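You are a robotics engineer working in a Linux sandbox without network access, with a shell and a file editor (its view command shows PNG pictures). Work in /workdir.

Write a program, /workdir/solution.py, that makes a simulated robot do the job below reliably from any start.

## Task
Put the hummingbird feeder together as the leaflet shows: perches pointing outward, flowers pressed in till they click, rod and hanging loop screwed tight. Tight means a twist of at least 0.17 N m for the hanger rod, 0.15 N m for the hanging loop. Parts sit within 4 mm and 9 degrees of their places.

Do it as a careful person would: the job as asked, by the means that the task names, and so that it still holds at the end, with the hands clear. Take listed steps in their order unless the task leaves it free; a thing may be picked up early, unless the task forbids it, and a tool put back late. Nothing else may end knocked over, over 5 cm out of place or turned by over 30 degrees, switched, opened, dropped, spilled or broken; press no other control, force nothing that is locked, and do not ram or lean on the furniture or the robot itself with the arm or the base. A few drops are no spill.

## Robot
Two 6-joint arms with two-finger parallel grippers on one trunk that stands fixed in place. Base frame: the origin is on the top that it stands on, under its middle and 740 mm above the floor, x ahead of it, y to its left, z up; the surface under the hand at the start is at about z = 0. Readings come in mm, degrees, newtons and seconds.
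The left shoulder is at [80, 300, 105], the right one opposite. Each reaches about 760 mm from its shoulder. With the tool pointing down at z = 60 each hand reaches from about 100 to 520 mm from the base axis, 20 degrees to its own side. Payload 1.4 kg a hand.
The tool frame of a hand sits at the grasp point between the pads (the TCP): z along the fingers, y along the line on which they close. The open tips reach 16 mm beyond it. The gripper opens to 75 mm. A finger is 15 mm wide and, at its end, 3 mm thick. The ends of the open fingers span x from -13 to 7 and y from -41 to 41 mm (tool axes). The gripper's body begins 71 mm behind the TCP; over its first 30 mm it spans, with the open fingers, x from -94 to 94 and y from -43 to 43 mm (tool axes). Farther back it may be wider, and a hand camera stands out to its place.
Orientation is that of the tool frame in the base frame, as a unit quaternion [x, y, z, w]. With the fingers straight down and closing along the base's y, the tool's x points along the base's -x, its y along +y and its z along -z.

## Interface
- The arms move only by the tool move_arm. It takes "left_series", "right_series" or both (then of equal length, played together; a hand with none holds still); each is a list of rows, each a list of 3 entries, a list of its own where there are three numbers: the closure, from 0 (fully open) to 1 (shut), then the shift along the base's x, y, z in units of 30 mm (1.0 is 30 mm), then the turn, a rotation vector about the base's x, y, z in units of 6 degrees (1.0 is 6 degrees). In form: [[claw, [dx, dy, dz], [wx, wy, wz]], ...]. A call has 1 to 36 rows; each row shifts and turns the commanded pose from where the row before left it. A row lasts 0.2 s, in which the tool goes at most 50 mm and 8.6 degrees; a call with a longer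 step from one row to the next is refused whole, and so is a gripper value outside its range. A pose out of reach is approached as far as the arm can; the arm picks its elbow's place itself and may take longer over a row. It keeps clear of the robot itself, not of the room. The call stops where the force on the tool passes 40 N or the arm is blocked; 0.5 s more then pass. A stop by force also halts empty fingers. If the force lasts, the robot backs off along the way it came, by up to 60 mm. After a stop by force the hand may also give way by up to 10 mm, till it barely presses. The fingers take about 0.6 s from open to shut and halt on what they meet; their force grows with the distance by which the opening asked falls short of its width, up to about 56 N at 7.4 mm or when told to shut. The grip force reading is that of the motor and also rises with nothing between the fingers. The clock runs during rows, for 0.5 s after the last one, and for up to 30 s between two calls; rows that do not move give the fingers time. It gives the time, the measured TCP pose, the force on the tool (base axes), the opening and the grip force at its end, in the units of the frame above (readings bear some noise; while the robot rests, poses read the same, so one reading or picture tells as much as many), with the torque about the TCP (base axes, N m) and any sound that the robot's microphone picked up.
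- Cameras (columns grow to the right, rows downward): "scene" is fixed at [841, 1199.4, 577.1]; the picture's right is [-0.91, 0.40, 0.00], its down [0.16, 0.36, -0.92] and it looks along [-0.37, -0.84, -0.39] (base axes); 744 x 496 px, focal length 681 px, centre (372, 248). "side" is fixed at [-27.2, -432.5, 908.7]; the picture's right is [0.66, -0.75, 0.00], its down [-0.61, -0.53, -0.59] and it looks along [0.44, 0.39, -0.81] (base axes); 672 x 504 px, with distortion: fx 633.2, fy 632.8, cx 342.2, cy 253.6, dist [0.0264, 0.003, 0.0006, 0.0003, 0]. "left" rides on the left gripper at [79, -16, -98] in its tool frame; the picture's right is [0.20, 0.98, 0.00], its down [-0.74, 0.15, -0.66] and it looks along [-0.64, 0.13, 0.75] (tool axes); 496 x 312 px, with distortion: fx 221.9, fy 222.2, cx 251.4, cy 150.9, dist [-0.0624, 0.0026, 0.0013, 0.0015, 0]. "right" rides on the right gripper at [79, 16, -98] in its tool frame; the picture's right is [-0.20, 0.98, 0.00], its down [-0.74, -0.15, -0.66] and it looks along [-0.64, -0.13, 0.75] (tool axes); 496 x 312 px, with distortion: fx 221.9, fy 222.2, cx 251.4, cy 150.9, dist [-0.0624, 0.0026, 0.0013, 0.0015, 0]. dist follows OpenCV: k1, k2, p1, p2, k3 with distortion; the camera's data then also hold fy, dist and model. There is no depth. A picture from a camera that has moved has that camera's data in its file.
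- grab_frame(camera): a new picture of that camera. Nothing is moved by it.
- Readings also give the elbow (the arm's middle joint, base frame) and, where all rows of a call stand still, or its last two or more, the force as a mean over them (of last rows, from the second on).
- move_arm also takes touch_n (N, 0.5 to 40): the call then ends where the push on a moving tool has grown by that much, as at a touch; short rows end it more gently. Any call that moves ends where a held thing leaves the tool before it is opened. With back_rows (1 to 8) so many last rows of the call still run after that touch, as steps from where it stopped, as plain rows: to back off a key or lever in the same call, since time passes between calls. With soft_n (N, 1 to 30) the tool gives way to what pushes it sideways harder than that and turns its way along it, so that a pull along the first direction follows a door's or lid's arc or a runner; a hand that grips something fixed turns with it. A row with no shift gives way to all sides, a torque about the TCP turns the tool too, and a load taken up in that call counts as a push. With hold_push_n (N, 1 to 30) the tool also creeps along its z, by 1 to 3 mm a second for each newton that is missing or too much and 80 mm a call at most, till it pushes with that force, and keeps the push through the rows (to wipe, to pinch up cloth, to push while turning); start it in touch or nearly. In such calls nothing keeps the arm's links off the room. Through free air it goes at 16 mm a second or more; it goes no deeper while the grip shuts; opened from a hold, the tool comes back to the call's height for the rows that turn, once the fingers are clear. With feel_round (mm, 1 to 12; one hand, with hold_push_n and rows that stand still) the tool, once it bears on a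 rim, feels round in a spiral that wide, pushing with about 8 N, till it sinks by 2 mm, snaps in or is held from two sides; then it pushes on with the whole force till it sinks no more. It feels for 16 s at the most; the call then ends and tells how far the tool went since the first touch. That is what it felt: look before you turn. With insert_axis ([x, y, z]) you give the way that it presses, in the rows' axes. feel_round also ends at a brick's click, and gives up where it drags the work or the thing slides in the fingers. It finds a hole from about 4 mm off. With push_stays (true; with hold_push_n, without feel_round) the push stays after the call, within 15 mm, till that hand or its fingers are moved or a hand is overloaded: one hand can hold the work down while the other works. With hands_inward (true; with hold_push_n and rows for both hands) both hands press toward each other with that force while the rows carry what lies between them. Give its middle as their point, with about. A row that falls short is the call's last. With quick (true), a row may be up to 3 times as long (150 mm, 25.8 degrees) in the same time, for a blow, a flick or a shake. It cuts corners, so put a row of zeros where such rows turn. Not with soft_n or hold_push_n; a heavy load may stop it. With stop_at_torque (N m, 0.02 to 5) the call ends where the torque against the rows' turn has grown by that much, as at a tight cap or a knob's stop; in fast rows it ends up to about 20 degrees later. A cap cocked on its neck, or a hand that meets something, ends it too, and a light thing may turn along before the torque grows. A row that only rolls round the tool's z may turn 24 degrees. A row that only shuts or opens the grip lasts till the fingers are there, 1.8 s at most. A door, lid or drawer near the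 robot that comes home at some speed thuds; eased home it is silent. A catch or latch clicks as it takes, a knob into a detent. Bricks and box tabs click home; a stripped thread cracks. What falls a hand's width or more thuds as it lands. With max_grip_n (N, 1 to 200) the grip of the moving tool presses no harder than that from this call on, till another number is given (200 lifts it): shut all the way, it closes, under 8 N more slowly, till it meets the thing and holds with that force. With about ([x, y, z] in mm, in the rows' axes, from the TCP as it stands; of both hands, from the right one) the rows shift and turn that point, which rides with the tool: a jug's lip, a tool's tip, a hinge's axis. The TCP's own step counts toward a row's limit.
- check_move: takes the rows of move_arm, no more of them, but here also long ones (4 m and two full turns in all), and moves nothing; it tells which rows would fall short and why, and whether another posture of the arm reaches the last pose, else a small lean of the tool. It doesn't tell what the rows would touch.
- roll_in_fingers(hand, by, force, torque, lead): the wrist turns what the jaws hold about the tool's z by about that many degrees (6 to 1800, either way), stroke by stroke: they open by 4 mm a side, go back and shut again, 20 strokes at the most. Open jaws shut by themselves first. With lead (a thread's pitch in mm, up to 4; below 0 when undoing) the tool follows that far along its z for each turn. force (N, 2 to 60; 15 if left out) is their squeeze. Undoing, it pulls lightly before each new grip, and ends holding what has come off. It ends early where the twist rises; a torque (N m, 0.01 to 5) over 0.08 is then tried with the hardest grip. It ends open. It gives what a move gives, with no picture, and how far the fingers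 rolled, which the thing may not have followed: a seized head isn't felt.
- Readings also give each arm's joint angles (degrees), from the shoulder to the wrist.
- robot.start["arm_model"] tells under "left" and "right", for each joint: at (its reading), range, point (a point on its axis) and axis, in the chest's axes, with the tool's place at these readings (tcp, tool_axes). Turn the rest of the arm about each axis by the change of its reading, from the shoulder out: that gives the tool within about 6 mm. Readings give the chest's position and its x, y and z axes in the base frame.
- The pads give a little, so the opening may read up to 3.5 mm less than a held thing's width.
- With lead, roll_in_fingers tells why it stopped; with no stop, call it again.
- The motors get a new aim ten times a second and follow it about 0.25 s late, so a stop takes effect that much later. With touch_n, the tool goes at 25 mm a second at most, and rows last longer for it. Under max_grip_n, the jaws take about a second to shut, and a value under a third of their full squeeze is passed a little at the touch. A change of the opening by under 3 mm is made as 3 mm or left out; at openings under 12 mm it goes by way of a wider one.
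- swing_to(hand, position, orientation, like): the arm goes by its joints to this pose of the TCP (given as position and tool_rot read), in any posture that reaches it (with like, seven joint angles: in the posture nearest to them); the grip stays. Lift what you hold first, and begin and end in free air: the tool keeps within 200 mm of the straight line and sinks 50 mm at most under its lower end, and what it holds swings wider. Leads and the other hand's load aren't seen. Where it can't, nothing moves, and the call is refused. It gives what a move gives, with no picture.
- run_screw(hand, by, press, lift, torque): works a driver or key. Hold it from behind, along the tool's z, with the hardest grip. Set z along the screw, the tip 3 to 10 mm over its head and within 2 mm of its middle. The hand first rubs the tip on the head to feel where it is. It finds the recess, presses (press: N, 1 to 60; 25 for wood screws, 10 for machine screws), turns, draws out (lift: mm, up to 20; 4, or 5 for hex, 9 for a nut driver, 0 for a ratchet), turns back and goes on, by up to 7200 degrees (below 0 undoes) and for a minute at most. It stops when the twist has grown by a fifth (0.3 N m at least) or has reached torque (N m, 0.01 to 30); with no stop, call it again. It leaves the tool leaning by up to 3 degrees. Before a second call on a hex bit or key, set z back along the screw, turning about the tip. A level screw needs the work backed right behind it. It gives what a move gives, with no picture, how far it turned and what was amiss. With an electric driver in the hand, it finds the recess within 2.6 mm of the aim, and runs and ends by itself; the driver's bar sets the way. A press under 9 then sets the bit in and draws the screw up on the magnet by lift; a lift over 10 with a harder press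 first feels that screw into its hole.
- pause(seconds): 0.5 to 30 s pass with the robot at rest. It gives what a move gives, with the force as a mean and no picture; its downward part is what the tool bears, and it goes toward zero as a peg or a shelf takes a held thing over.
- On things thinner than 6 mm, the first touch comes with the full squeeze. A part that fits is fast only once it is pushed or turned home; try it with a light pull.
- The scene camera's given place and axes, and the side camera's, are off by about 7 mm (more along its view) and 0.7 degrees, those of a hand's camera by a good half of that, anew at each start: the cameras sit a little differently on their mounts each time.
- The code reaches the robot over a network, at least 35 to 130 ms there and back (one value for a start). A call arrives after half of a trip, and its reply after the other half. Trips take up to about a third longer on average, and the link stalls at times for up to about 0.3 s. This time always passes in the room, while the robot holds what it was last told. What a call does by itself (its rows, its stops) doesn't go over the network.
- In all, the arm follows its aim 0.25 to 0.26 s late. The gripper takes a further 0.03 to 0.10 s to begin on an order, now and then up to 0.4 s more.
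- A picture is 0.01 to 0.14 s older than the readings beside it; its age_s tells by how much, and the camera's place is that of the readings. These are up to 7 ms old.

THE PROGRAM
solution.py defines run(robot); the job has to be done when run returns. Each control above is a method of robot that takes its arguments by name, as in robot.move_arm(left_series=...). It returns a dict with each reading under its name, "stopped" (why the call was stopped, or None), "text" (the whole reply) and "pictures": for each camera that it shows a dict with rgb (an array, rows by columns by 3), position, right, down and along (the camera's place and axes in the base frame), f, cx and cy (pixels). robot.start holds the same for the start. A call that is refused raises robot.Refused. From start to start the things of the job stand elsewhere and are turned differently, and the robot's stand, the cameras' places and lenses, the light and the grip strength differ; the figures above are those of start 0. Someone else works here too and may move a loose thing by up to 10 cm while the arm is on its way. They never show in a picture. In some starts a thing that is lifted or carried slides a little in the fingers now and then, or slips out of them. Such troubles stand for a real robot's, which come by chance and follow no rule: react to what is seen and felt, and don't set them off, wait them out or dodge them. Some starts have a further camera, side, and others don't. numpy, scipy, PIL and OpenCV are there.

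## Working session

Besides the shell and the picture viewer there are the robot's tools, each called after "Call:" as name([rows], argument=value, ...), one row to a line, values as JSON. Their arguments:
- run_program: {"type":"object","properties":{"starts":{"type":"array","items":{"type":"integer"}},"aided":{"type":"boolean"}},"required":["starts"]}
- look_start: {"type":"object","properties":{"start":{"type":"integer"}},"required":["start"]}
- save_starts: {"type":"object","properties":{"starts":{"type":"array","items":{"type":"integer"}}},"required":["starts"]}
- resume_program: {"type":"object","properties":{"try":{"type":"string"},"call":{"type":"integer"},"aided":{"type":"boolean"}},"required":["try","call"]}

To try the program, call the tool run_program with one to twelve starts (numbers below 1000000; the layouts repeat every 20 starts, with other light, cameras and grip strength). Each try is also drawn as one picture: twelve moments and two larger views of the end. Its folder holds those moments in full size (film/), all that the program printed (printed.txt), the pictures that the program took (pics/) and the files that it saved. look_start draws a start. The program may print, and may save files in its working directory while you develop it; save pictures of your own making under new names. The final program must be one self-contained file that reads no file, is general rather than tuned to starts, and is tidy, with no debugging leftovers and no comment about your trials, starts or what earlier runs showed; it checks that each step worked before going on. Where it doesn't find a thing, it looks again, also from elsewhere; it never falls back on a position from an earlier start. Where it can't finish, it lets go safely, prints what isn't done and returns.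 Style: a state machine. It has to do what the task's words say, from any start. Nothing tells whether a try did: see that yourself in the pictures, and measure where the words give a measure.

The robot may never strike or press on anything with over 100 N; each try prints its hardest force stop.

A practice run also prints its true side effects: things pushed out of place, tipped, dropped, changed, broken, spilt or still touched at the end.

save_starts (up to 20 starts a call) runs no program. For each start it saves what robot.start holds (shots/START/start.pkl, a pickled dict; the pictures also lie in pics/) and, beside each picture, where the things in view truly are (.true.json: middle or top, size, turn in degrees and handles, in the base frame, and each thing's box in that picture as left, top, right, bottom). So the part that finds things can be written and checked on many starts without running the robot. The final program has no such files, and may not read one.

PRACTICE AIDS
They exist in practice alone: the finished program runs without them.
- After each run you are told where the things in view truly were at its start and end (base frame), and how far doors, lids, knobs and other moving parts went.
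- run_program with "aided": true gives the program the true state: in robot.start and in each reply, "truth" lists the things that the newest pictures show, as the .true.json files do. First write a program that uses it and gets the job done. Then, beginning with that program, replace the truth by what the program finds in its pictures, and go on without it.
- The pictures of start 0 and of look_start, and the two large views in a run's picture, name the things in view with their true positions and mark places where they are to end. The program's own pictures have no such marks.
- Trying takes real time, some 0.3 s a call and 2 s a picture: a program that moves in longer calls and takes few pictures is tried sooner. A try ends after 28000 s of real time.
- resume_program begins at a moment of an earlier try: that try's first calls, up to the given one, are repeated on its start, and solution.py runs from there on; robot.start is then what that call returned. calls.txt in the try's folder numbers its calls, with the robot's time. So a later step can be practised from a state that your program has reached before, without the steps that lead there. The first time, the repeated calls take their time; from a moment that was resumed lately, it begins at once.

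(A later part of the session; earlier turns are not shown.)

```bash
cd /workdir && cat src/p75* src/p80*
```

```text
# ---------------------------------------------------------------- the feeder as the leaflet shows it
class Thread:
    """How a screwed part is turned: how high and deep the pads hold it, how wide it is there, and how the hand may lean.

    It goes down by travel mm, which takes the hand more than turns turns. Once home it is drawn up by draw degrees
    or to a twist (N m), while the hand presses the feeder down (N)."""

    def __init__(self, height, depth, width, opening, squeeze, leans, travel, turns, draw, twist, press):
        self.height, self.depth, self.width, self.opening, self.squeeze, self.leans = height, depth, width, opening, squeeze, leans
        self.travel, self.turns, self.draw, self.twist, self.press = travel, turns, draw, twist, press


ROD_THREAD = Thread(height=66.5, depth=9, width=24.2, opening=40, squeeze=40, leans=(17, 22, 30, 40),
                    travel=6.0, turns=5.2, draw=30, twist=0.5, press=10)
LOOP_THREAD = Thread(height=196, depth=3, width=5.1, opening=46, squeeze=10, leans=(17, 22, 30, 40, 50, -20, -30, -40, -50),
                     travel=3.2, turns=1.7, draw=65, twist=0.36, press=14)


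class Step:
    """A kind of part, its seats on what carries it, and the turn (degrees) after which it fits there again.

    It meets its socket touch mm above the seat, and could bump into something for lead mm above that."""

    def __init__(self, kind, carrier, seats, turn, touch, lead=0.0, thread=None):
        self.kind, self.carrier, self.seats, self.touch, self.lead, self.thread = kind, carrier, seats, touch, lead, thread
        self.turns = spins(2, np.arange(0, 360, turn) * DEG)
        self.rise = touch + lead + 18


STEPS = [Step(PERCH, BASIN, [T @ shift(SOCKET_R, 0, 9) for T in QUARTERS], 360, 16.9),
         Step(COVER, BASIN, [shift(z=RIM_Z)], 90, 17.5, 15.7),
         Step(FLOWER, COVER, [T @ shift(PORT_R, 0, -4.7) for T in QUARTERS], 15, 10.6),
         Step(ROD, BASIN, [shift(z=59.7)], 15, 8.3, thread=ROD_THREAD),
         Step(MOAT, BASIN, [shift(z=128.8)], 15, 32.0),
         Step(LOOP, BASIN, [shift(z=152.6)], 15, 8.2, thread=LOOP_THREAD)]


class Feeder:
    """The basin and the parts that are on it so far."""

    def __init__(self, world, basin):
        self.world, self.basin = world, basin
        basin.place = np.eye(4)

    @property
    def T(self):
        return self.basin.T

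    def parts(self, kind=None):
        return [thing for thing in self.world.things if thing.place is not None and kind in (None, thing.kind)]

    def loose(self, kind):
        return [thing for thing in self.world.all(kind) if thing.place is None]

    def mesh(self, but=()):
        return union([thing.kind.mesh.at(thing.place) for thing in self.parts() if thing not in but])

    def move_to(self, T):
        for thing in self.parts():
            thing.T = T @ thing.place

    def attach(self, thing, place):
        thing.place, thing.T = place, self.T @ place

    def free_seats(self, step):
        """The seats of a step that are still empty, in the frame of what carries them."""
        carrier = self.parts(step.carrier)[0]
        return [seat for seat in step.seats if all(gap(carrier.place @ seat, thing.place)[0] > 20 for thing in self.parts(step.kind))]

    def seats(self, step):
        """All poses in which a part may go on in a step, in the frame of what carries it."""
        return np.vstack([seat @ step.turns for seat in self.free_seats(step)])

    def goals(self, step):
        return self.parts(step.carrier)[0].T @ self.seats(step)

    def slack(self, step):
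        """The parts of a step that are on, but have yet to be clicked in or screwed tight."""
        return [thing for thing in self.parts(step.kind) if (step.thread or step.kind is FLOWER) and not thing.tight]

    def steps_left(self):
        return [step for step in STEPS if len(self.parts(step.kind)) < len(step.seats) or self.slack(step)]

    def sight(self, views, others=None, doubt=4.0):
        """Corrects the feeder's pose by some views; tells whether they bear it out."""
        mesh, prior = self.mesh(), levelled(self.T)
        info = spread((doubt, doubt, 1), (0.5, 0.5, doubt / 2))
        found = fit(views, mesh, self.T, info, others, prior=prior, centre=BASIN.centre, most=400)
        if found.score < 0.6 and found.seen > 60:
            again = fit(views, mesh, best_shift(views[0], mesh, self.T, 24, others), info / 9, others, 16, prior, BASIN.centre, 400)
            found = again if again.score > found.score + 0.1 else found
        if found.score > 0.45:
            self.move_to(found.T)
        return found.score > 0.45 or found.seen < 60

    def sight_cover(self, views, others):
        """The cover has a little play on its post, which shifts the flowers' holes."""
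        cover = self.parts(COVER)[0]
        riders = [cover] + self.parts(FLOWER)
        mesh = union([thing.kind.mesh.at(inv(cover.T) @ thing.T) for thing in riders])
        found = fit(views, mesh, cover.T, spread((0.5, 0.5, 0.1), (0.05, 0.05, 2)), self.mesh(riders).at(self.T) + others, 4, most=500)
        turn = pose(rz(heading((inv(cover.T) @ found.T)[:3, 0])))
        for thing in riders:
            self.attach(thing, turn @ thing.place)


# ---------------------------------------------------------------- choosing how to hold and where to put
def jaws_at(depth):
    """The tool's pose in the frame of the spot that its pads hold, so deep beyond the TCP."""
    return shift(1 + 0.4 * (9 - depth), 0, -depth)


class Grip:
    """All ways to hold a part at one spot across some directions about an axis, as tool poses in the part's frame.

    The hand leans from that axis by an angle between two leans; a positive one lifts its camera."""

    def __init__(self, kind, spot, across, width, depth=9.0, squeeze=25, leans=(-180, 180), price=0.0, axis=UP):
        self.spot, self.width, self.squeeze, self.price = spot, width, squeeze, price
        self.axis, self.flat = axis, len(across) <= 4
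        pitches = spins(1, np.arange(leans[0], leans[1] + 0.1, 7.5) * DEG)
        tools = np.vstack([pose(align(UP, axis) @ rz(a * DEG) @ DOWNWARD, spot) @ pitches @ jaws_at(depth) for a in across])
        balls = carry(tools, hand_balls(0, width + 5))
        self.tools = tools[(distance_to(kind.solids, balls[..., :3].reshape(-1, 3)).reshape(len(tools), -1) - balls[..., 3]).min(1) > 0.5]

    def squared(self, tool, hold):
        """A hold as the pads enforce it: the part is square to them and midway between them."""
        across = tool[:3, 1] if self.flat else np.cross(np.cross(self.axis, hold[1, :3]), self.axis)
        spot = apply(hold, self.spot)
        return shift(y=-spot[1]) @ turned(hold, align(hold[:3, :3] @ across, Y_AXIS), spot)

    def play(self, T, closing):
        """How far a held part at pose T may be off: it can slide along the pads and swing round the line on which they close."""
        axis = T[:3, :3] @ self.axis
        return spread((2.5, 0.6, 2.5), (0.7, 8, 0.7) if self.flat else (3, 8, 1.5), np.c_[axis, closing, np.cross(axis, closing)])


ALL_ROUND = range(0, 360, 15)
FIRM_GRIPS = {BASIN: [Grip(BASIN, (0, 0, 42), (0, 90, 180, 270), 14, squeeze=45, leans=(-30, 30))],
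              PERCH: [Grip(PERCH, (0, 0, 24), (0, 180), 13.3, squeeze=30), Grip(PERCH, (14.2, 0, 25.9), (90, 270), 41.4, 7, price=2)],
              COVER: [Grip(COVER, (0, 0, 14), ALL_ROUND, 33.5, squeeze=45, leans=(-45, 45))],
              FLOWER: [Grip(FLOWER, (0, 0, 16.6), ALL_ROUND, 30, 11.5, 50, leans=(-22.5, 60))],
              ROD: [Grip(ROD, (0, 0, 89), ALL_ROUND, 5.5, 7, 40, leans=(-37.5, 37.5)), Grip(ROD, (0, 0, 8), ALL_ROUND, 24.2, squeeze=50, price=2)],
              MOAT: [Grip(MOAT, (0, 0, 11), ALL_ROUND, 49.4, squeeze=45)],
              LOOP: [Grip(LOOP, (0, 0, 7), ALL_ROUND, 19.7, squeeze=40)]}
# Grips that do for laying a part down elsewhere, but not for putting it in.
LOOSE_GRIPS = {PERCH: [Grip(PERCH, (32, y, 25.9), range(0, 360, 30), 5.7, price=4, axis=Y_AXIS * np.sign(y)) for y in (-14, 14)],
               FLOWER: [Grip(FLOWER, (0, 0, 16.6), ALL_ROUND, 30, 11.5, 50), Grip(FLOWER, (0, 0, 6), ALL_ROUND, 8, 11, price=1)],
               MOAT: [Grip(MOAT, (0, 23.2, 13), (0, 180), 3, leans=(-30, 30), price=6)],
               LOOP: [Grip(LOOP, (0, 0, 32.4), ALL_ROUND, 32.4, 11, 40, price=4, axis=Y_AXIS)]
               + [Grip(LOOP, (0, 0, 32.4) + ry(a * DEG) @ (0, 0, 13.65), (a, a + 180), 5.1, 11, 40, price=5, axis=Y_AXIS) for a in (-90, -45, 45, 90)]}
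LIFT, SLACK = 35.0, 12.0   # how high a thing is lifted straight up; how much wider than it the jaws open
BASIN_WEIGHT = 11.0


def reach_cost(arm, tools, width, rise):
    """How awkward it is for an arm to come straight down to each of some tool poses, and to see there; infinite where it can't."""
    cost, balls = np.full(tools.shape[:-2], np.inf), hand_balls(arm.side, width)
    fair = tools[..., 2, 2] < -0.15
    fair[fair] = np.concatenate([(some[:, :3] @ balls[:, :3].T - balls[:, 3]).min(1) + some[:, 3] > 0.3
                                 for some in np.array_split(tools[..., 2, :][fair], fair.sum() // 2000 + 1)])
    tools = tools[fair]
    room = np.minimum(room_in_joints(arm.reach(tools)), room_in_joints(arm.reach(shift(z=rise) @ tools)))
    lean, sight = np.arccos(-tools[:, 2, 2].clip(-1, 1)), tools[:, 2, :3] @ unit(arm.mount[:3, 3])
    awkward = 4 * np.exp(-np.maximum(room, 0) / 8) + (lean / (40 * DEG)) ** 2 + (np.maximum(0.55 - sight, 0) / 0.25) ** 2
    cost[fair] = np.where(room > 3, awkward, np.inf)
    return cost


def crowding(world, arm, tools, width, rise, skip=()):
    """How near an arm comes to things on the way down to each of some tool poses, as a cost."""
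    if not len(tools):
        return np.zeros(0)
    room = [world.clearance(arm, arm.reach(shift(z=z) @ tools), hand_balls(arm.side, width), skip, False, 12) for z in (0, 4, 12, 22, rise)]
    return np.where(np.min(room, 0) > 0.3, 5 * np.exp(-np.maximum(np.min(room[1:], 0), 0) / 2.5), np.inf)


def fits(opening, width):
    """Whether the opening of shut fingers suits a width; the pads give a little."""
    return max(width - 5, width / 2) < opening < width + 3.5


def taking_costs(world, arm, thing, grip, tools, below=np.inf):
    """The cost of taking a thing with each of some tool poses in its frame; those above a limit are left infinite."""
    costs = reach_cost(arm, thing.T @ tools, grip.width + SLACK, LIFT) + grip.price
    costs[costs >= below] = np.inf
    costs[costs < below] += crowding(world, arm, thing.T @ tools[costs < below], grip.width + SLACK, LIFT)
    return costs


def cheapest_end(world, arm, thing, tools, prices, grip, rise):
    """The least cost of setting a thing down with the tool at one of some poses, each with its price, and that pose's index."""
    cost = reach_cost(arm, tools, grip.width + 8, rise) + prices
    order, best = np.argsort(cost)[:min(900, int(np.isfinite(cost).sum()))], (np.inf, None)
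    for first in range(0, len(order), 100):
        batch = order[first:first + 100]
        if cost[batch[0]] > best[0] - 0.5:
            break
        total = cost[batch] + crowding(world, arm, tools[batch], grip.width + 8, rise, [thing])
        best = min(best, (total.min(), batch[total.argmin()]), key=lambda pair: pair[0])
    return best


class Move:
    """An arm takes a thing with its tool at a pose in the thing's frame, and brings it to a goal."""

    def __init__(self, cost=np.inf, arm=None, thing=None, grip=None, tool=None, goal=None):
        self.cost, self.arm, self.thing, self.grip, self.tool, self.goal = cost, arm, thing, grip, tool, goal
        self.mounts = False   # whether the goal is the part's seat


def handiest(moves):
    return min(moves, key=lambda move: move.cost, default=Move())


def plan_move(world, thing, goals, prices=None, rise=LIFT, firm=True):
    """The handiest move of a thing to one of some goals, each with its price."""
    best, prices = Move(), np.zeros(len(goals)) if prices is None else prices
    order = np.argsort(prices)
    for arm, grip in itertools.product(world.arms, FIRM_GRIPS[thing.kind] + ([] if firm else LOOSE_GRIPS.get(thing.kind, []))):
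        taking = taking_costs(world, arm, thing, grip, grip.tools, best.cost)
        tools, taking = grip.tools[taking < best.cost], taking[taking < best.cost]
        for some in np.array_split(order, len(goals) * len(tools) // 60000 + 1):
            if len(tools) and len(some) and prices[some[0]] + taking.min() < best.cost - 0.5:
                cost, k = cheapest_end(world, arm, thing, (goals[some, None] @ tools).reshape(-1, 4, 4), (prices[some, None] + taking).ravel(), grip, rise)
                if cost < best.cost:
                    best = Move(cost, arm, thing, grip, tools[k % len(tools)], goals[some[k // len(tools)]])
    return best


def basin_sites(world, basin, own):
    """Poses for the basin that both arms reach well and that leave room all round, with their prices."""
    grid = np.array(list(itertools.product(np.arange(190, 440, 10), np.arange(-150, 151, 10))), float)
    sites = np.vstack([basin.T[None]] + [[pose(rz(heading(basin.T[:3, 0]) + turn * DEG), (x, y, 0)) for x, y in grid] for turn in range(-45, 45, 15)])
    perch = [(x, y, 0) for x, y in ((82, 10), (82, -10), (98, 18), (98, -18), (120, 0), (120, 22), (120, -22))]
    points = np.vstack([circle(r, 0, r // 3) for r in (12, 32, 52, 72)] + [apply(T, perch) for T in QUARTERS])
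    points = points @ sites[:, :3, :3].transpose(0, 2, 1) + sites[:, None, :3, 3]
    room = sample(world.room(on_table(10), own).astype(np.float32), ((points[..., :2] - TABLE[0, 0]) / SPACING)[..., ::-1]).min(1)
    prices = np.where(room > 6, 8 * np.exp(-np.maximum(room, 0) / 12), np.inf) + np.linalg.norm(sites[:, :2, 3] - basin.T[:2, 3], axis=1) / 400
    prices += (np.maximum(260 - sites[:, 0, 3], 0) / 40) ** 2
    for arm in world.arms:
        prices += (np.maximum(np.linalg.norm(sites[:, :2, 3] - arm.foot, axis=1) - 370, 0) / 35) ** 2
    prices[1:] += 1.5
    best = np.argsort(prices)[:30]
    return sites[best], prices[best]


def free_spots(world, thing):
    """Clear places on the table, not far from a thing: some that are handy for either arm, and one for both."""
    room = world.room(on_table(8), [thing]) - thing.kind.size
    clear = (room > 8) * (np.abs(TABLE[..., 1]) < 380) * (TABLE[..., 0] > 140) * (TABLE[..., 0] < 540)
    price = 6 * np.exp(-np.maximum(room, 0) / 25) + np.linalg.norm(TABLE - thing.centre[:2], axis=-1) / 250
    left, right = (((np.linalg.norm(TABLE - arm.foot, axis=-1) - 300) / 110) ** 2 for arm in world.arms)
    cells = [cell for far, count in ((left, 2), (right, 2), (2 * np.maximum(left, right), 1))
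             for cell in peaks(clear / (1 + price + far), 90, 0, count)]
    return np.array([TABLE[cell] for cell in cells]).reshape(-1, 2)


def laid(kind, turns, spots, height):
    """Poses of a part that is turned in some ways, with its lowest point at a height over some spots."""
    poses = turns.copy()
    poses[..., :2, 3] = -(poses[..., :2, :3] @ kind.centre)
    poses[..., 2, 3] = height - (poses[..., 2, :3] @ kind.mesh.V.T).min(-1)
    return np.array([shift(*spot) @ poses for spot in spots])


def lying(ups):
    """Turns about the vertical of a part that has each of some of its directions pointing up."""
    return (spins(2, np.arange(0, 360, 30) * DEG) @ np.array([pose(align(up, UP)) for up in ups])[:, None]).reshape(-1, 4, 4)


def onward_costs(world, thing, poses, goals, rise):
    """For poses in which a part might lie, the cost of the handiest move from there to a goal."""
    shape, poses = poses.shape[:-2], poses.reshape(-1, 4, 4)
    best = np.full(len(poses), np.inf)
    for arm, grip in itertools.product(world.arms, FIRM_GRIPS[thing.kind]):
        ends = goals[:, None] @ grip.tools
        cost = reach_cost(arm, ends, grip.width + 8, rise)
        ends, cost = ends[cost.argmin(0), np.arange(len(grip.tools))], cost.min(0) + grip.price
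        cost[cost < np.inf] += crowding(world, arm, ends[cost < np.inf], grip.width + 8, rise, [thing])
        cost = cost + reach_cost(arm, poses[:, None] @ grip.tools, grip.width + SLACK, LIFT)
        takes, cost = poses @ grip.tools[cost.argmin(1)], cost.min(1)
        cost[cost < np.inf] += crowding(world, arm, takes[cost < np.inf], grip.width + SLACK, LIFT, [thing])
        best = np.minimum(best, cost)
    return best.reshape(shape)


def handy_layouts(world, thing, goals, rise):
    """Ways to lay a part down so that it settles where one move takes it to a goal, with their prices."""
    kind, spots = thing.kind, free_spots(world, thing)
    rests = lying(kind.ups(kind.rests[:kind.handy]))
    tips = np.array([(0, 0, 0)] + [tip for share in (0.5, 1) for tip in circle(share * kind.steady * DEG, 0, 6)])
    poses = laid(kind, np.array([pose(rotation(tip)) @ rests for tip in tips]), spots, 1.5)
    settled = laid(kind, spins(2, np.array([-10, 10]) * DEG)[:, None] @ rests, spots, 0)
    prices = onward_costs(world, thing, settled, goals, rise).sum(1, keepdims=True) + 2.5 * np.linalg.norm(tips, axis=1)[:, None] / (kind.steady * DEG)
    return poses[prices < np.inf], prices[prices < np.inf]


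def turned_layouts(world, thing):
    """Ways to lay a part down that are priced by how far they leave it from its handiest rest."""
    kind, now = thing.kind, thing.T[2, :3]
    best = max(kind.ups(kind.rests[:1]), key=lambda up: up @ now)
    ups = np.vstack([now, best, spread_directions(300)])
    poses = laid(kind, lying(ups[(ups @ best >= now @ best - 1e-6) & (ups @ now > -0.35)]), free_spots(world, thing), 1.5).reshape(-1, 4, 4)
    return poses, 20 + np.arccos(np.clip(poses[:, 2, :3] @ best, -1, 1)) / (6 * DEG)


def or_dropped(poses, prices):
    """Adds the same poses a little higher up, for when the fingers reach below the part."""
    return np.vstack([poses, shift(z=7) @ poses]), np.r_[prices, prices + 1.5]


class Stroke:
    """Tool poses, 5 degrees apart and clockwise, through which an arm can turn a thing that stands on the feeder's axis."""

    def __init__(self, arm, headings, tool):
        self.arm, self.first, self.last, self.tool = arm, headings[0], headings[0] - 5 * DEG * (len(headings) - 1), tool

    def at(self, spot, headings):
        return shift(*spot) @ spins(2, np.atleast_1d(headings)) @ self.tool

    def start(self, facing):
        """Where to take hold of a flat thing that has this heading: in line with it, or as near as may be."""
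        return self.first if facing is None else min(self.last + (facing - self.last - 0.3) % np.pi + 0.3, self.first)

    def now(self):
        """The heading at which the hand stands."""
        middle = (self.first + self.last) / 2
        return middle + wrap(heading((self.arm.pose @ inv(self.tool))[:3, 0]) - middle)

    def room(self, facing):
        """How far the hand can turn a thing that it takes in line."""
        room = self.first - self.last if facing is None else (facing - self.last) % np.pi
        return room if room <= self.first - self.last else 0.0


def plan_strokes(world, spot, thread):
    strokes, headings = [], np.arange(180, -180, -5) * DEG
    for arm, lean in itertools.product(world.arms, thread.leans):
        tool = pose(ry(lean * DEG) @ DOWNWARD) @ jaws_at(thread.depth)
        tools = shift(*spot) @ spins(2, headings) @ tool
        fair = np.min([room_in_joints(arm.reach(shift(z=z) @ tools)) for z in (4, -7)], 0) > 4
        if fair.any():
            fair[fair] = world.clearance(arm, arm.reach(tools[fair]), hand_balls(arm.side, thread.opening), other=False, far=12) > 1
            for first in np.flatnonzero(fair & ~np.roll(fair, 1)):
                strokes.append(Stroke(arm, np.roll(headings, -first)[:np.roll(fair, -first).argmin()], tool))
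    return strokes
```

```bash
cd /workdir && sed -n 1,310p src/p90*
```

```text
# ---------------------------------------------------------------- the job
WANTED = [(COVER, 1), (FLOWER, 4), (MOAT, 1), (ROD, 1), (LOOP, 1), (PERCH, 4)]   # the plainest colours first
WHOLE_TABLE = on_table(10, TABLE[10::10, 10::10]).reshape(-1, 3)
PATIENCE, MOST_STATES = 12, 900   # setbacks in a row without a part gained; states in all
TIGHT, IDLE_TWIST = 0.22, 0.06    # N m that a thread has to bear; what the motors' friction adds to the reading


class Job:
    """The state machine: each state does one step, checks it and returns the next state."""

    def __init__(self, robot):
        self.robot = robot
        self.arms = [Arm(robot, name) for name in SIDES]
        self.world = World(self.arms)
        self.world.things = [Thing(kind, np.eye(4)) for kind in (UNSEEN_PARTS, UNSEEN_ROD, UNSEEN_LEAFLET)]
        self.feeder = self.move = self.seat = self.stroke = None
        self.views, self.leads = [], []   # views that still show how things lie; spots worth a closer look
        self.taps = []                    # by how much the part seemed too high whenever it met the rim of its socket
        self.missed = None                # where a part was last given up for lost
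        self.calibrated = self.sited = self.astray = self.watched = self.home = self.inspected = False
        self.rounds = self.searches = self.setbacks = self.tries = self.turned = self.stalls = 0

    def run(self):
        state = self.begin
        for _ in range(MOST_STATES):
            try:
                state = state()
            except (Trouble, self.robot.Refused) as trouble:
                print(f"{state.__name__}: {trouble}")
                self.setbacks += 1
                state = self.recover
            if state is None or self.setbacks > PATIENCE:
                break
        self.stand_down()

    @property
    def step(self):
        return self.feeder.steps_left()[0]

    def decide(self):
        if self.feeder is None:
            return self.find_basin
        if not self.calibrated:
            return self.calibrate_arms
        if self.astray:
            return self.find_feeder_again
        if any(arm.load for arm in self.arms):
            return self.line_up if self.move.mounts else self.lay_down
        if any(len(self.world.all(kind)) < count for kind, count in WANTED):
            return self.search
        if not self.sited:
            return self.choose_site
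        if not self.feeder.steps_left():
            return None if self.inspected else self.inspect
        if self.feeder.slack(self.step):
            return self.take_thread if self.step.thread else self.press_flower
        return self.choose_part

    # ------------------------------------------------------------ looking
    def look_from(self, arm, postures):
        self.world.park(self.world.other(arm))
        views = []
        for q in postures:
            self.world.go(arm, q)
            views.append(self.world.look(arm))
        return views

    def survey(self, spots, count):
        """Views down on some spots of the table, by each arm that is near enough."""
        self.rounds += 1
        views = []
        for arm in self.arms:
            near = spots[np.linalg.norm(spots[:, :2] - arm.foot, axis=1) < 660]
            if len(near):
                self.world.park(self.world.other(arm))
                views += self.look_from(arm, lookouts(self.world, arm, near, count, self.rounds))
        return views

    def close_looks(self, point, count, arm=None, near=190, far=270):
        """Views of a point from different sides."""
        self.rounds += 1
        arm = arm or min(self.arms, key=lambda arm: norm(point[:2] - arm.foot) + 1000 * bool(arm.load))
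        self.world.park(self.world.other(arm))
        Q = vantages(self.world, arm, point, near, far, seed=self.rounds)
        Q = Q if len(Q) > 10 else vantages(self.world, arm, point, near, far + 200, 3000, seed=self.rounds)
        return self.look_from(arm, handy(arm, Q, point, count) if len(Q) else [])

    def begin(self):
        for arm in self.arms:
            arm.resync()
            arm.grip(WIDEST)
        return self.decide

    def find_basin(self):
        self.views += self.survey(WHOLE_TABLE, 6)
        for arm in self.arms:
            own = [view for view in self.views if view.arm is arm]
            arm.white = np.median([view.own_white() for view in own], 0) if own else None
            for view in own:
                view.balance(arm.white)
        T = find_basin(self.views, BASIN.mesh)
        if T is None:
            raise Trouble("the basin is not in sight")
        self.feeder = Feeder(self.world, self.world.add(BASIN, T, []))
        return self.decide

    def calibrate_arms(self):
        """Looks at the basin from all round and learns from that where hands and cameras truly are."""
        basin = self.feeder.basin
        self.rounds += 1
        for arm in reversed(self.arms):
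            self.world.park(self.world.other(arm))
            Q = vantages(self.world, arm, basin.centre, 200, 340, 2000, 30, seed=self.rounds)
            self.views += self.look_from(arm, varied(Q, arm.q, 8) if len(Q) else [])
        fingers = {arm: fit_fingers(arm, self.views) for arm in self.arms}
        for _ in range(2):
            seen = [(view, sight_basin(view, BASIN.mesh, basin.T)) for view in self.views]
            sightings = [Sighting(view, basin, found) for view, found in seen if found.score > 0.55 and found.seen > 150]
            if min(sum(s.arm is arm for s in sightings) for arm in self.arms) < 5 or np.median(calibrate(self.arms, sightings, fingers)) > 4:
                self.world.drop(BASIN)
                self.feeder, self.views = None, []
                raise Trouble("the views of the basin do not agree")
            for view in self.views:
                self.world.frame(view)
        self.calibrated = True
        self.world.explain(self.views)
        return self.take_stock

    def take_stock(self):
        """Finds in the views what has not been found yet."""
        world, self.leads = self.world, []
        for kind, probes, turns in FURNISHINGS:
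            if not world.all(kind):
                score, T = find_furnishing(self.views, kind, probes, turns)
                if score > 0.2:
                    views = best_views(self.views, apply(T, kind.centre * (1, 1, 0.3)), 8)
                    world.add(kind, fit(views, kind.mesh, T, spread((6, 6, 0.01), (0.01, 0.01, 3))).T, self.views)
        for kind, count in WANTED:
            doubtful = find_parts(world, self.views, kind, count - len(world.all(kind)), np.interp(self.searches, (1, 5), (0.66, 0.5)))
            self.leads += doubtful[:count - len(world.all(kind))]
        for unseen, found in ((UNSEEN_LEAFLET, world.all(LEAFLET)), (UNSEEN_ROD, world.all(ROD)), (UNSEEN_PARTS, self.decide() != self.search)):
            if found:
                world.drop(unseen)
        return self.decide

    def search(self):
        """Looks again for missing parts: closely where they may be, and now and then over the whole table."""
        self.searches += 1
        self.setbacks += self.searches > 3
        if self.leads and self.searches % 3:
            views = [view for spot in self.leads for view in self.close_looks(np.r_[spot[:2], 10], 3)]
        else:
            views = self.survey(WHOLE_TABLE, 6)
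        self.world.explain(views, (BASIN, COVER) if self.sited else ())
        self.views = (self.views + views)[-40:]
        return self.take_stock

    def lose(self, thing, spot):
        """Forgets a part that is not where it was taken to be, so that it is looked for round a spot."""
        self.views, self.leads, self.searches = [], [spot], 0
        if thing is self.feeder.basin:
            self.astray = True
        else:
            self.world.things.remove(thing)

    def find_feeder_again(self):
        feeder, middle = self.feeder, self.feeder.basin.centre
        self.searches += 1
        views = self.close_looks(middle, 3, None, 300, 380) if self.searches % 3 else self.survey(WHOLE_TABLE, 4)
        T = find_basin(views, feeder.mesh(), heading(feeder.T[:3, 0]))
        if T is None:
            raise Trouble("the feeder is not in sight")
        feeder.move_to(T)
        self.astray = not feeder.sight(best_views(views, feeder.basin.centre, 3))
        self.sited &= norm(feeder.basin.centre - middle) < 20 or len(feeder.parts(ROD)) > 0
        return self.decide

    # ------------------------------------------------------------ choosing
    def layouts(self, thing):
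        """Ways to put a thing down, as poses and prices; the better sort first."""
        if thing is self.feeder.basin:
            yield basin_sites(self.world, thing, self.feeder.parts())
            return
        if thing.kind is self.step.kind:
            yield or_dropped(*handy_layouts(self.world, thing, self.feeder.goals(self.step), self.step.rise))
        yield or_dropped(*turned_layouts(self.world, thing))

    def plan_laying(self, thing):
        moves = (plan_move(self.world, thing, *layouts, firm=False) for layouts in self.layouts(thing))
        return next((move for move in moves if move.cost < np.inf), Move())

    def choose_site(self):
        """The feeder is built where both hands reach all of it."""
        self.move = self.plan_laying(self.feeder.basin)
        self.sited = self.move.cost == np.inf or gap(self.move.goal, self.feeder.T)[0] < 1
        return self.decide if self.sited else self.approach

    def choose_part(self):
        """Takes the handiest part for the step; if none can go straight on, one is laid better, or what is in its way."""
        world, step = self.world, self.step
        loose = self.feeder.loose(step.kind)
        self.move = handiest(plan_move(world, thing, self.feeder.goals(step), rise=step.rise) for thing in loose)
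        self.move.mounts, self.watched, self.tries, self.taps = self.move.cost < np.inf, False, 0, []
        if not self.move.mounts:
            self.move = handiest(map(self.plan_laying, loose))
        if self.move.cost == np.inf:
            near = [thing for kind, _ in WANTED for thing in self.feeder.loose(kind)
                    if any(0 < norm(thing.centre - part.centre) < kind.size + 60 for part in loose)]
            self.move = handiest(map(self.plan_laying, near))
        if self.move.cost == np.inf:
            self.lose(loose[0], loose[0].centre)
            raise Trouble(f"there is no way to take the {step.kind.name}")
        return self.approach

    # ------------------------------------------------------------ taking
    def sight_part(self, thing, views):
        """Corrects the pose of a thing that lies on the table; gives it up for lost if it is not there."""
        if thing is self.feeder.basin:
            there = self.feeder.sight(views)
        else:
            found = refit(views, thing, self.world.meshes_near(thing.centre, thing.kind.size + 20, [thing]))
            found_again = self.missed is not None and norm(self.missed - thing.centre) < 6
            there = found.score > (0.3 if found_again else 0.62)
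            thing.T = settled(thing.kind, found.T) if there and found.score > 0.5 else thing.T
        if not there:
            self.missed = thing.centre
            self.lose(thing, thing.centre)
            raise Trouble(f"the {thing.kind.name} is not as it was seen")

    def approach(self):
        world, move = self.world, self.move
        arm, thing, before = move.arm, move.thing, move.thing.T
        Q = arm.reach(np.array([moved(thing.T @ move.tool, height * UP) for height in (65, 50, LIFT)]))
        q = Q[np.argmax(room_in_joints(Q) > 2)]
        wide = world.clearance(arm, q[None], hand_balls(arm.side, WIDEST), other=False)[0] > 10
        world.park(world.other(arm))
        arm.grip(WIDEST if wide else move.grip.width + SLACK)
        self.views = self.look_from(arm, [q])
        self.sight_part(thing, self.views)
        same = (np.array(gap(before @ move.tool, thing.T @ move.tool)) < (15, 25)).all()
        return self.grasp if same and taking_costs(world, arm, thing, move.grip, move.tool[None])[0] < np.inf else self.decide

    def grasp(self):
        world, move = self.world, self.move
        arm, thing, grip = move.arm, move.thing, move.grip
        arm.grip(grip.width + SLACK)
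        arm.line(moved(thing.T @ move.tool, 20 * UP))
        self.sight_part(thing, [world.look(arm)] + self.views)
        self.views, self.missed, T = [], None, thing.T @ move.tool
        tip = apply(inv(move.tool), grip.spot)
        arm.line(T, 4)
        if apply(arm.pose, tip)[2] > apply(T, tip)[2] + 1.2:
            arm.nod(tip, apply(T, tip)[2])
        arm.grip(0, grip.squeeze)
        if not fits(arm.width, grip.width):
            raise Trouble(f"the fingers did not close on the {thing.kind.name} as they should")
        arm.load, arm.hold = thing, grip.squared(move.tool, inv(arm.pose) @ thing.T)
        arm.line(moved(T, LIFT * UP), 5, push=np.r_[0, 0, BASIN_WEIGHT * (thing.kind is BASIN), 0, 0, 0])
        self.sight_load(arm, world.look(arm))
        return self.decide

    def sight_load(self, arm, view):
        """Checks that a hand still holds its load, and measures how."""
        if not fits(arm.width, self.move.grip.width):
            raise Trouble(f"the {arm.load.kind.name} has slipped in the fingers")
        found = fit_held(view, self.move, self.world.meshes_near(arm.pose[:3, 3], 80, [arm.load]))
        if found.score > 0.5:
            hold = inv(arm.pose) @ found.T
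            arm.hold = blend(arm.hold, hold, 0.55 if (np.array(gap(hold, arm.hold)) < (1.5, 3)).all() else 1)
        return found.score > 0.5

    # ------------------------------------------------------------ putting down
    def let_go(self, arm, width, rise):
        """Opens the fingers as wide as there is room for, and takes them away without brushing anything."""
        arm.load = None
        if arm.push.any():
            arm.press(0)
        openings = np.minimum(width + np.array([24, 16, 8]), WIDEST)
        costs, paths = zip(*(self.world.way_out(arm, opening, rise) for opening in openings))
        k = int(np.argmin(np.array(costs) + (0, 0.05, 0.1)))
        arm.grip(openings[k])
        arm.follow(paths[k])

    def lay_down(self):
        world, move = self.world, self.move
        arm, thing = move.arm, move.thing
        for goals, prices in self.layouts(thing):
            k = cheapest_end(world, arm, thing, goals @ inv(arm.hold), prices, move.grip, LIFT)[1]
            if k is not None:
                break
        else:
            raise Trouble(f"there is no place for the {thing.kind.name}")
        self.sight_load(arm, self.look_from(arm, [moved(goals[k], LIFT * UP) @ inv(arm.hold)])[0])
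        arm.line(goals[k] @ inv(arm.hold), 4, free=False)
        lowest = apply(arm.hold, thing.kind.mesh.V[apply(arm.pose @ arm.hold, thing.kind.mesh.V)[:, 2].argmin()])
        arm.nod(lowest, apply(goals[k], thing.kind.mesh.V)[:, 2].min() - 1.5)
        thing.T = arm.pose @ arm.hold
        self.let_go(arm, move.grip.width, LIFT)
        if thing is self.feeder.basin:
            self.feeder.move_to(levelled(thing.T))
            self.sited, self.astray = True, not self.feeder.sight(self.close_looks(thing.centre, 2, arm))
        else:
            self.setbacks += 1
            self.lose(thing, thing.centre)
        return self.decide

    # ------------------------------------------------------------ putting together
    def goal(self, above=0.0):
        return moved(self.feeder.parts(self.step.carrier)[0].T @ self.seat, above * UP)
```

```bash
cd /workdir && sed -n 311,620p src/p90*
```

```text
    def height(self, arm):
        """How far the part in a hand is above its seat."""
        return (arm.pose @ arm.hold - self.goal())[2, 3]

    def measure(self, arm, doubt):
        """One picture tells both how the part is held and where its socket is, so the arm's own errors drop out."""
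        view = self.world.look(arm)
        load = arm.load.kind.mesh.at(arm.pose @ arm.hold)
        if not self.feeder.sight([view], load, doubt):
            self.lose(self.feeder.basin, self.feeder.basin.centre)
            raise Trouble("the feeder is not where it was")
        if self.step.carrier is COVER:
            self.feeder.sight_cover([view], load)
        if not self.sight_load(arm, view):
            self.move.mounts = False
            raise Trouble(f"the {arm.load.kind.name} is not seen well in the fingers")
        if self.watched:
            self.cross_check(arm, view)

    def cross_check(self, arm, own):
        """The other hand's camera looks across the holding hand's line of sight, and corrects where the socket is."""
        feeder, view = self.feeder, self.world.look(self.world.other(arm))
        T, mesh, gripper = arm.pose @ arm.hold, arm.load.kind.mesh, gripper_mesh(arm.width).at(arm.pose)
        whole = fit([view], feeder.mesh(), feeder.T, spread((5, 5, 3), (0.5, 0.5, 2)), mesh.at(T) + gripper, 16, levelled(feeder.T), most=400)
        others = feeder.mesh().at(whole.T) + gripper
        part = fit([view], mesh, best_shift(view, mesh, T, 8, others), spread(3, 3), others, 4, T, np.zeros(3))
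        if min(whole.score, part.score) > 0.5:
            miss = (feeder.T @ inv(whole.T) @ part.T - T)[:3, 3]
            mine, theirs = vagueness(own, T[:3, 3]), vagueness(view, T[:3, 3]) + np.linalg.inv(part.info)[:3, :3]
            feeder.move_to(moved(feeder.T, -mine @ np.linalg.solve(mine + theirs, miss)))

    def post_watcher(self, arm):
        self.rounds += 1
        q = watching_posture(self.world, self.world.other(arm), self.rounds)
        if q is not None:
            self.world.go(self.world.other(arm), q)
            self.watched, self.taps = True, []

    def line_up(self):
        step, arm = self.step, self.move.arm
        tools = self.feeder.goals(step) @ inv(arm.hold)
        prices = np.array([gap(T, arm.pose)[1] / 200 for T in tools])
        k = cheapest_end(self.world, arm, arm.load, shift(z=2) @ tools, prices, self.move.grip, step.rise)[1]
        self.tries += 1
        if k is None or self.tries > 5:
            self.move.mounts = False
            return self.lay_down
        self.seat = self.feeder.seats(step)[k]
        if not self.watched or gap(tools[k], arm.pose)[1] > 10:
            self.world.park(self.world.other(arm))
            self.watched = False
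        self.world.go(arm, moved(tools[k], step.rise * UP))
        self.measure(arm, 4)
        if gap(tools[k], self.goal() @ inv(arm.hold))[1] > 6:
            return self.line_up
        if not self.watched and (self.taps or step.kind in (MOAT, LOOP)):
            self.post_watcher(arm)
            self.measure(arm, 2)
        return self.enter

    def aim_off(self, arm):
        """How far beside the socket to aim. A picture leaves distances in doubt, and the height of a tap on the rim tells them."""
        sight = unit(apply(arm.pose, arm.hold[:3, 3]) - apply(arm.pose, arm.mount[:3, 3]))
        error = np.clip(sum(self.taps) / (len(self.taps) + 0.2) / sight[2], -3, 3) * sight * (1, 1, 0) * (not self.watched)
        k = max(len(self.taps) - 1, 0)
        return error + rz(heading(sight)) @ (0.8 * np.cos(2.4 * k), 0.4 * np.sin(2.4 * k), 0) * k ** 0.5

    def enter(self):
        """Sets the part's end into the mouth of its socket."""
        step, arm = self.step, self.move.arm
        off = self.aim_off(arm)
        for _ in range(3):
            arm.hover(moved(self.goal(step.touch), off) @ inv(arm.hold), arm.hold[:3, 3], step.lead + 4)
            self.measure(arm, 1.5)
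            if norm(arm.miss(arm.hold[:3, 3], self.goal(step.touch)[:3, 3] + off)) < 0.9:
                break
        arm.heard = ""
        arm.nod(arm.hold[:3, 3], self.goal(step.touch - 7)[2, 3])
        if -3.5 < self.height(arm) - step.touch < -1.5:
            arm.stir(5, 6)
        if self.height(arm) - step.touch < -3.5:
            return self.push_home
        self.measure(arm, 1.5)
        self.taps.append(self.height(arm) - step.touch)
        arm.line(moved(arm.pose, (step.lead + 10) * UP), 4)
        return self.enter if len(self.taps) % (4 if self.watched else 2) else self.line_up

    def push_home(self):
        step, arm = self.step, self.move.arm
        arm.line(moved(arm.pose, -self.height(arm) * UP), 2.5, free=False)
        arm.press(3)
        for force in (9, 16) if step.kind is FLOWER else ():
            if "snap" not in arm.heard:
                arm.press(force, 4)
        for radius in (4, 7):
            if self.height(arm) > min(0.4 * step.touch, 5.5) and "snap" not in arm.heard:
                arm.stir(radius, 8)
        if step.kind is LOOP:
            self.measure(arm, 1.5)
        aside = norm((arm.pose @ arm.hold - self.goal())[:2, 3])
        if "snap" not in arm.heard and not (-2.5 < self.height(arm) < min(0.55 * step.touch, 6.5) and aside < 6.5):
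            raise Trouble(f"the {step.kind.name} did not go home")
        thing, carrier = arm.load, self.feeder.parts(step.carrier)[0]
        self.feeder.attach(thing, carrier.place @ self.seat)
        self.let_go(arm, self.move.grip.width, step.rise)
        thing.tight, self.tries = step.kind is FLOWER and "snap" in arm.heard, 0
        return self.check_part

    def press_flower(self):
        """Presses a flower that has not clicked yet with the tips of the shut fingers."""
        arm, flower = self.move.arm, self.feeder.slack(self.step)[0]
        tool = flower.T @ inv(arm.hold)
        self.world.go(arm, moved(tool, 25 * UP))
        self.feeder.sight([self.world.look(arm)], doubt=2)
        arm.grip(0, 10)
        top = apply(flower.T, (0, 0, 22))
        arm.hover(moved(tool, top - apply(tool, FINGERTIP)), FINGERTIP, 5, 0.8)
        arm.nod(FINGERTIP, top[2] - 3)
        self.tries += 1
        for force in (10, 16, 22, 28, 33):
            if "snap" not in arm.heard:
                arm.press(force, 4)
        arm.press(0)
        arm.line(moved(arm.pose, 30 * UP), 5)
        arm.grip(self.move.grip.width + SLACK)
        if "snap" not in arm.heard:
            print("a flower does not click, however hard it is pressed")
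        flower.tight = "snap" in arm.heard or self.tries > 2
        return self.decide

    def misplaced(self, thing, views):
        """Whether some views show that a mounted part does not sit in its place."""
        found = fit(views, thing.kind.mesh, thing.T, spread(2, 5), self.feeder.mesh([thing]).at(self.feeder.T))
        tilt = gap(found.T, thing.T)[1] if thing.kind is PERCH else angle_between(found.T[:3, 2], UP) / DEG
        return found.score < 0.55 or norm(apply(found.T, thing.kind.centre) - thing.centre) > 3.5 or tilt > 8

    def confirm(self, thing, arm=None):
        """Looks closely at a mounted part that seemed amiss; if it is, it counts as loose again."""
        views = self.close_looks(thing.centre, 3, arm)
        if not self.feeder.sight(views) or self.misplaced(thing, views):
            self.lose(thing, thing.centre)
            raise Trouble(f"the {thing.kind.name} does not sit in its place")

    def check_part(self):
        arm, thing = self.move.arm, self.move.thing
        views = [self.world.look(arm)]
        if not self.feeder.sight(views) or self.misplaced(thing, views):
            self.confirm(thing, arm)
        print(f"{thing.kind.name} {len(self.feeder.parts(thing.kind))} is on")
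        self.setbacks = self.turned = self.stalls = 0
        return self.decide

    # ------------------------------------------------------------ screwing
    def hub(self):
        return apply(self.feeder.T, (0, 0, self.step.thread.height))

    def facing(self):
        """The heading of the part that is being screwed on, if it is a flat one."""
        return heading(self.feeder.parts(LOOP)[0].T[:3, 0]) if self.step.kind is LOOP else None

    def take_thread(self):
        """Brings an open hand round the part, where it has a long stroke before it."""
        world, thread, facing = self.world, self.step.thread, self.facing()
        strokes = plan_strokes(world, self.hub(), thread)
        if not strokes:
            raise Trouble(f"no hand can turn the {self.step.kind.name}")
        self.stroke = max(strokes, key=lambda stroke: min(stroke.room(facing if self.home else None), 170 * DEG)
                          + stroke.tool[2, 2] * -0.8 + 0.2 * (stroke.arm is self.move.arm))
        arm, start = self.stroke.arm, self.stroke.start(facing)
        world.park(world.other(arm))
        arm.grip(thread.opening)
        if not self.feeder.sight(self.look_from(arm, [self.stroke.at(self.hub(), start)[0] @ shift(z=-35)])):
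            self.lose(self.feeder.basin, self.feeder.basin.centre)
            raise Trouble("the feeder is not where it was")
        arm.line(self.stroke.at(self.hub(), start)[0], 5)
        return self.tighten if self.home else self.screw

    def swing(self, to, down=0.0, step=7.5, **how):
        """Leads the hand round the feeder's axis to a heading."""
        stroke = self.stroke
        headings = np.linspace(stroke.now(), to, int(abs(to - stroke.now()) / (step * DEG)) + 2)[1:]
        stroke.arm.follow(stroke.arm.reach(stroke.at(self.hub() - down * UP, headings)), **how)

    def twist(self, to, limit, **how):
        """Turns the part in the fingers; tells whether its torque reached a limit."""
        try:
            self.swing(to, free=False, stop_at_torque=limit, **how)
        except Trouble as trouble:
            if "torque" not in str(trouble):
                raise
            return True
        return False

    def grip_thread(self, squeeze):
        self.stroke.arm.grip(0, squeeze)
        if self.stroke.arm.width < self.step.thread.width - 3.5:
            raise Trouble(f"the fingers missed the {self.step.kind.name}")

    def note_turn(self, facing):
        """Books where the part that is being screwed on has got to."""
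        step = self.step
        sunk = step.thread.travel if self.home else min(self.turned, step.thread.travel)
        self.feeder.attach(self.feeder.parts(step.kind)[0], pose(rz(facing - heading(self.feeder.T[:3, 0])), step.seats[0][:3, 3] - sunk * UP))

    def screw(self):
        """One stroke. A stall shows that the thread is home if it comes when it is due, or again and again."""
        kind, thread, stroke, arm = self.step.kind, self.step.thread, self.stroke, self.stroke.arm
        self.grip_thread(thread.squeeze)
        start = stroke.now()
        stalled = arm.width > thread.width + 4 or self.twist(stroke.last, 0.12, down=0.4)
        self.turned, self.stalls = self.turned + (start - stroke.now()) / (2 * np.pi), (self.stalls + 1) * stalled
        self.home = stalled and (self.turned > thread.turns or self.stalls > 2)
        self.note_turn(stroke.now())
        if self.turned > 2 * thread.travel + 4:
            raise Trouble(f"the {kind.name} does not come home")
        arm.grip(thread.opening)
        if not self.home:
            self.swing(stroke.start(self.facing()))
        view = self.world.look(arm)
        self.feeder.sight([view], doubt=1.5)
        if self.home and kind is LOOP:
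            loop = self.feeder.parts(LOOP)[0]
            fits = [fit([view], LOOP.mesh, loop.T @ pose(rz(turn * DEG)), spread(1, (1, 1, 15)), reach=4) for turn in (0, 20, 40)]
            self.note_turn(heading(max(fits, key=lambda found: found.score).T[:3, 0]))
            if stroke.room(self.facing()) < 45 * DEG:
                self.back_off(arm)
                return self.take_thread
        return self.tighten if self.home else self.screw

    def tighten(self):
        """Presses the feeder down so that it stays, and draws the thread up till the twist stops the hand or the pads slip."""
        thread, stroke, arm = self.step.thread, self.stroke, self.stroke.arm
        thing, start = self.feeder.parts(self.step.kind)[0], min(stroke.start(self.facing()), stroke.first - 6 * DEG)
        self.swing(start + 6 * DEG, still=0)
        self.swing(start)
        self.grip_thread(200)
        arm.press(thread.press)
        stopped = self.twist(max(start - thread.draw * DEG, stroke.last), thread.twist, step=2, still=0)
        twist = thread.twist if stopped else arm.felt[5] - IDLE_TWIST
        arm.press(0)
        self.home = twist > 0.1
        self.note_turn(stroke.now())
        arm.grip(thread.opening)
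        self.back_off(arm)
        if twist < TIGHT:
            raise Trouble(f"the {thing.kind.name} is not tight yet")
        print(f"{thing.kind.name} is tight, at about {twist:.2f} N m")
        thing.tight, self.home, self.setbacks = True, False, 0
        return self.decide

    def inspect(self):
        """A last look at the small parts, which a hand might have brushed out of their places."""
        views = self.close_looks(apply(self.feeder.T, (0, 0, 50)), 3, None, 280, 360)
        self.feeder.sight(views)
        for thing in self.feeder.parts(PERCH) + self.feeder.parts(FLOWER):
            if self.misplaced(thing, views):
                self.confirm(thing)
        self.inspected = True
        return self.decide

    # ------------------------------------------------------------ when something has gone wrong
    def back_off(self, arm):
        """Takes a hand away from whatever it is close to."""
        if self.world.clearance(arm, arm.q[None], arm.balls(), other=False)[0] < 12:
            arm.follow(self.world.way_out(arm, arm.width, 50)[1])

    def recover(self):
        self.watched = False
        for arm in self.arms:
            arm.press(-arm.push[2] if arm.load is not None and arm.load.kind is BASIN else 0)
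            if arm.load and arm.width < self.move.grip.width / 2:
                thing, arm.load = arm.load, None
                self.lose(thing, arm.pose[:3, 3])
                arm.press(0)
            if not arm.load and arm.closure == 1:
                arm.grip(min(arm.width + SLACK, WIDEST))
            self.back_off(arm)
            arm.resync()
        return self.decide

    def stand_down(self):
        """Lets go safely, takes the hands clear and tells what is not done."""
        for action in [self.lay_down] * any(arm.load for arm in self.arms) + [self.recover] * bool(self.setbacks) + [
                lambda arm=arm: self.world.park(arm) for arm in self.arms]:
            try:
                action()
            except (Trouble, self.robot.Refused) as trouble:
                print(f"standing down: {trouble}")
        left = self.feeder.steps_left() if self.feeder else STEPS
        print("not done: " + ", ".join(step.kind.name for step in left) if left else "the feeder is together")


def run(robot):
    Job(robot).run()
```

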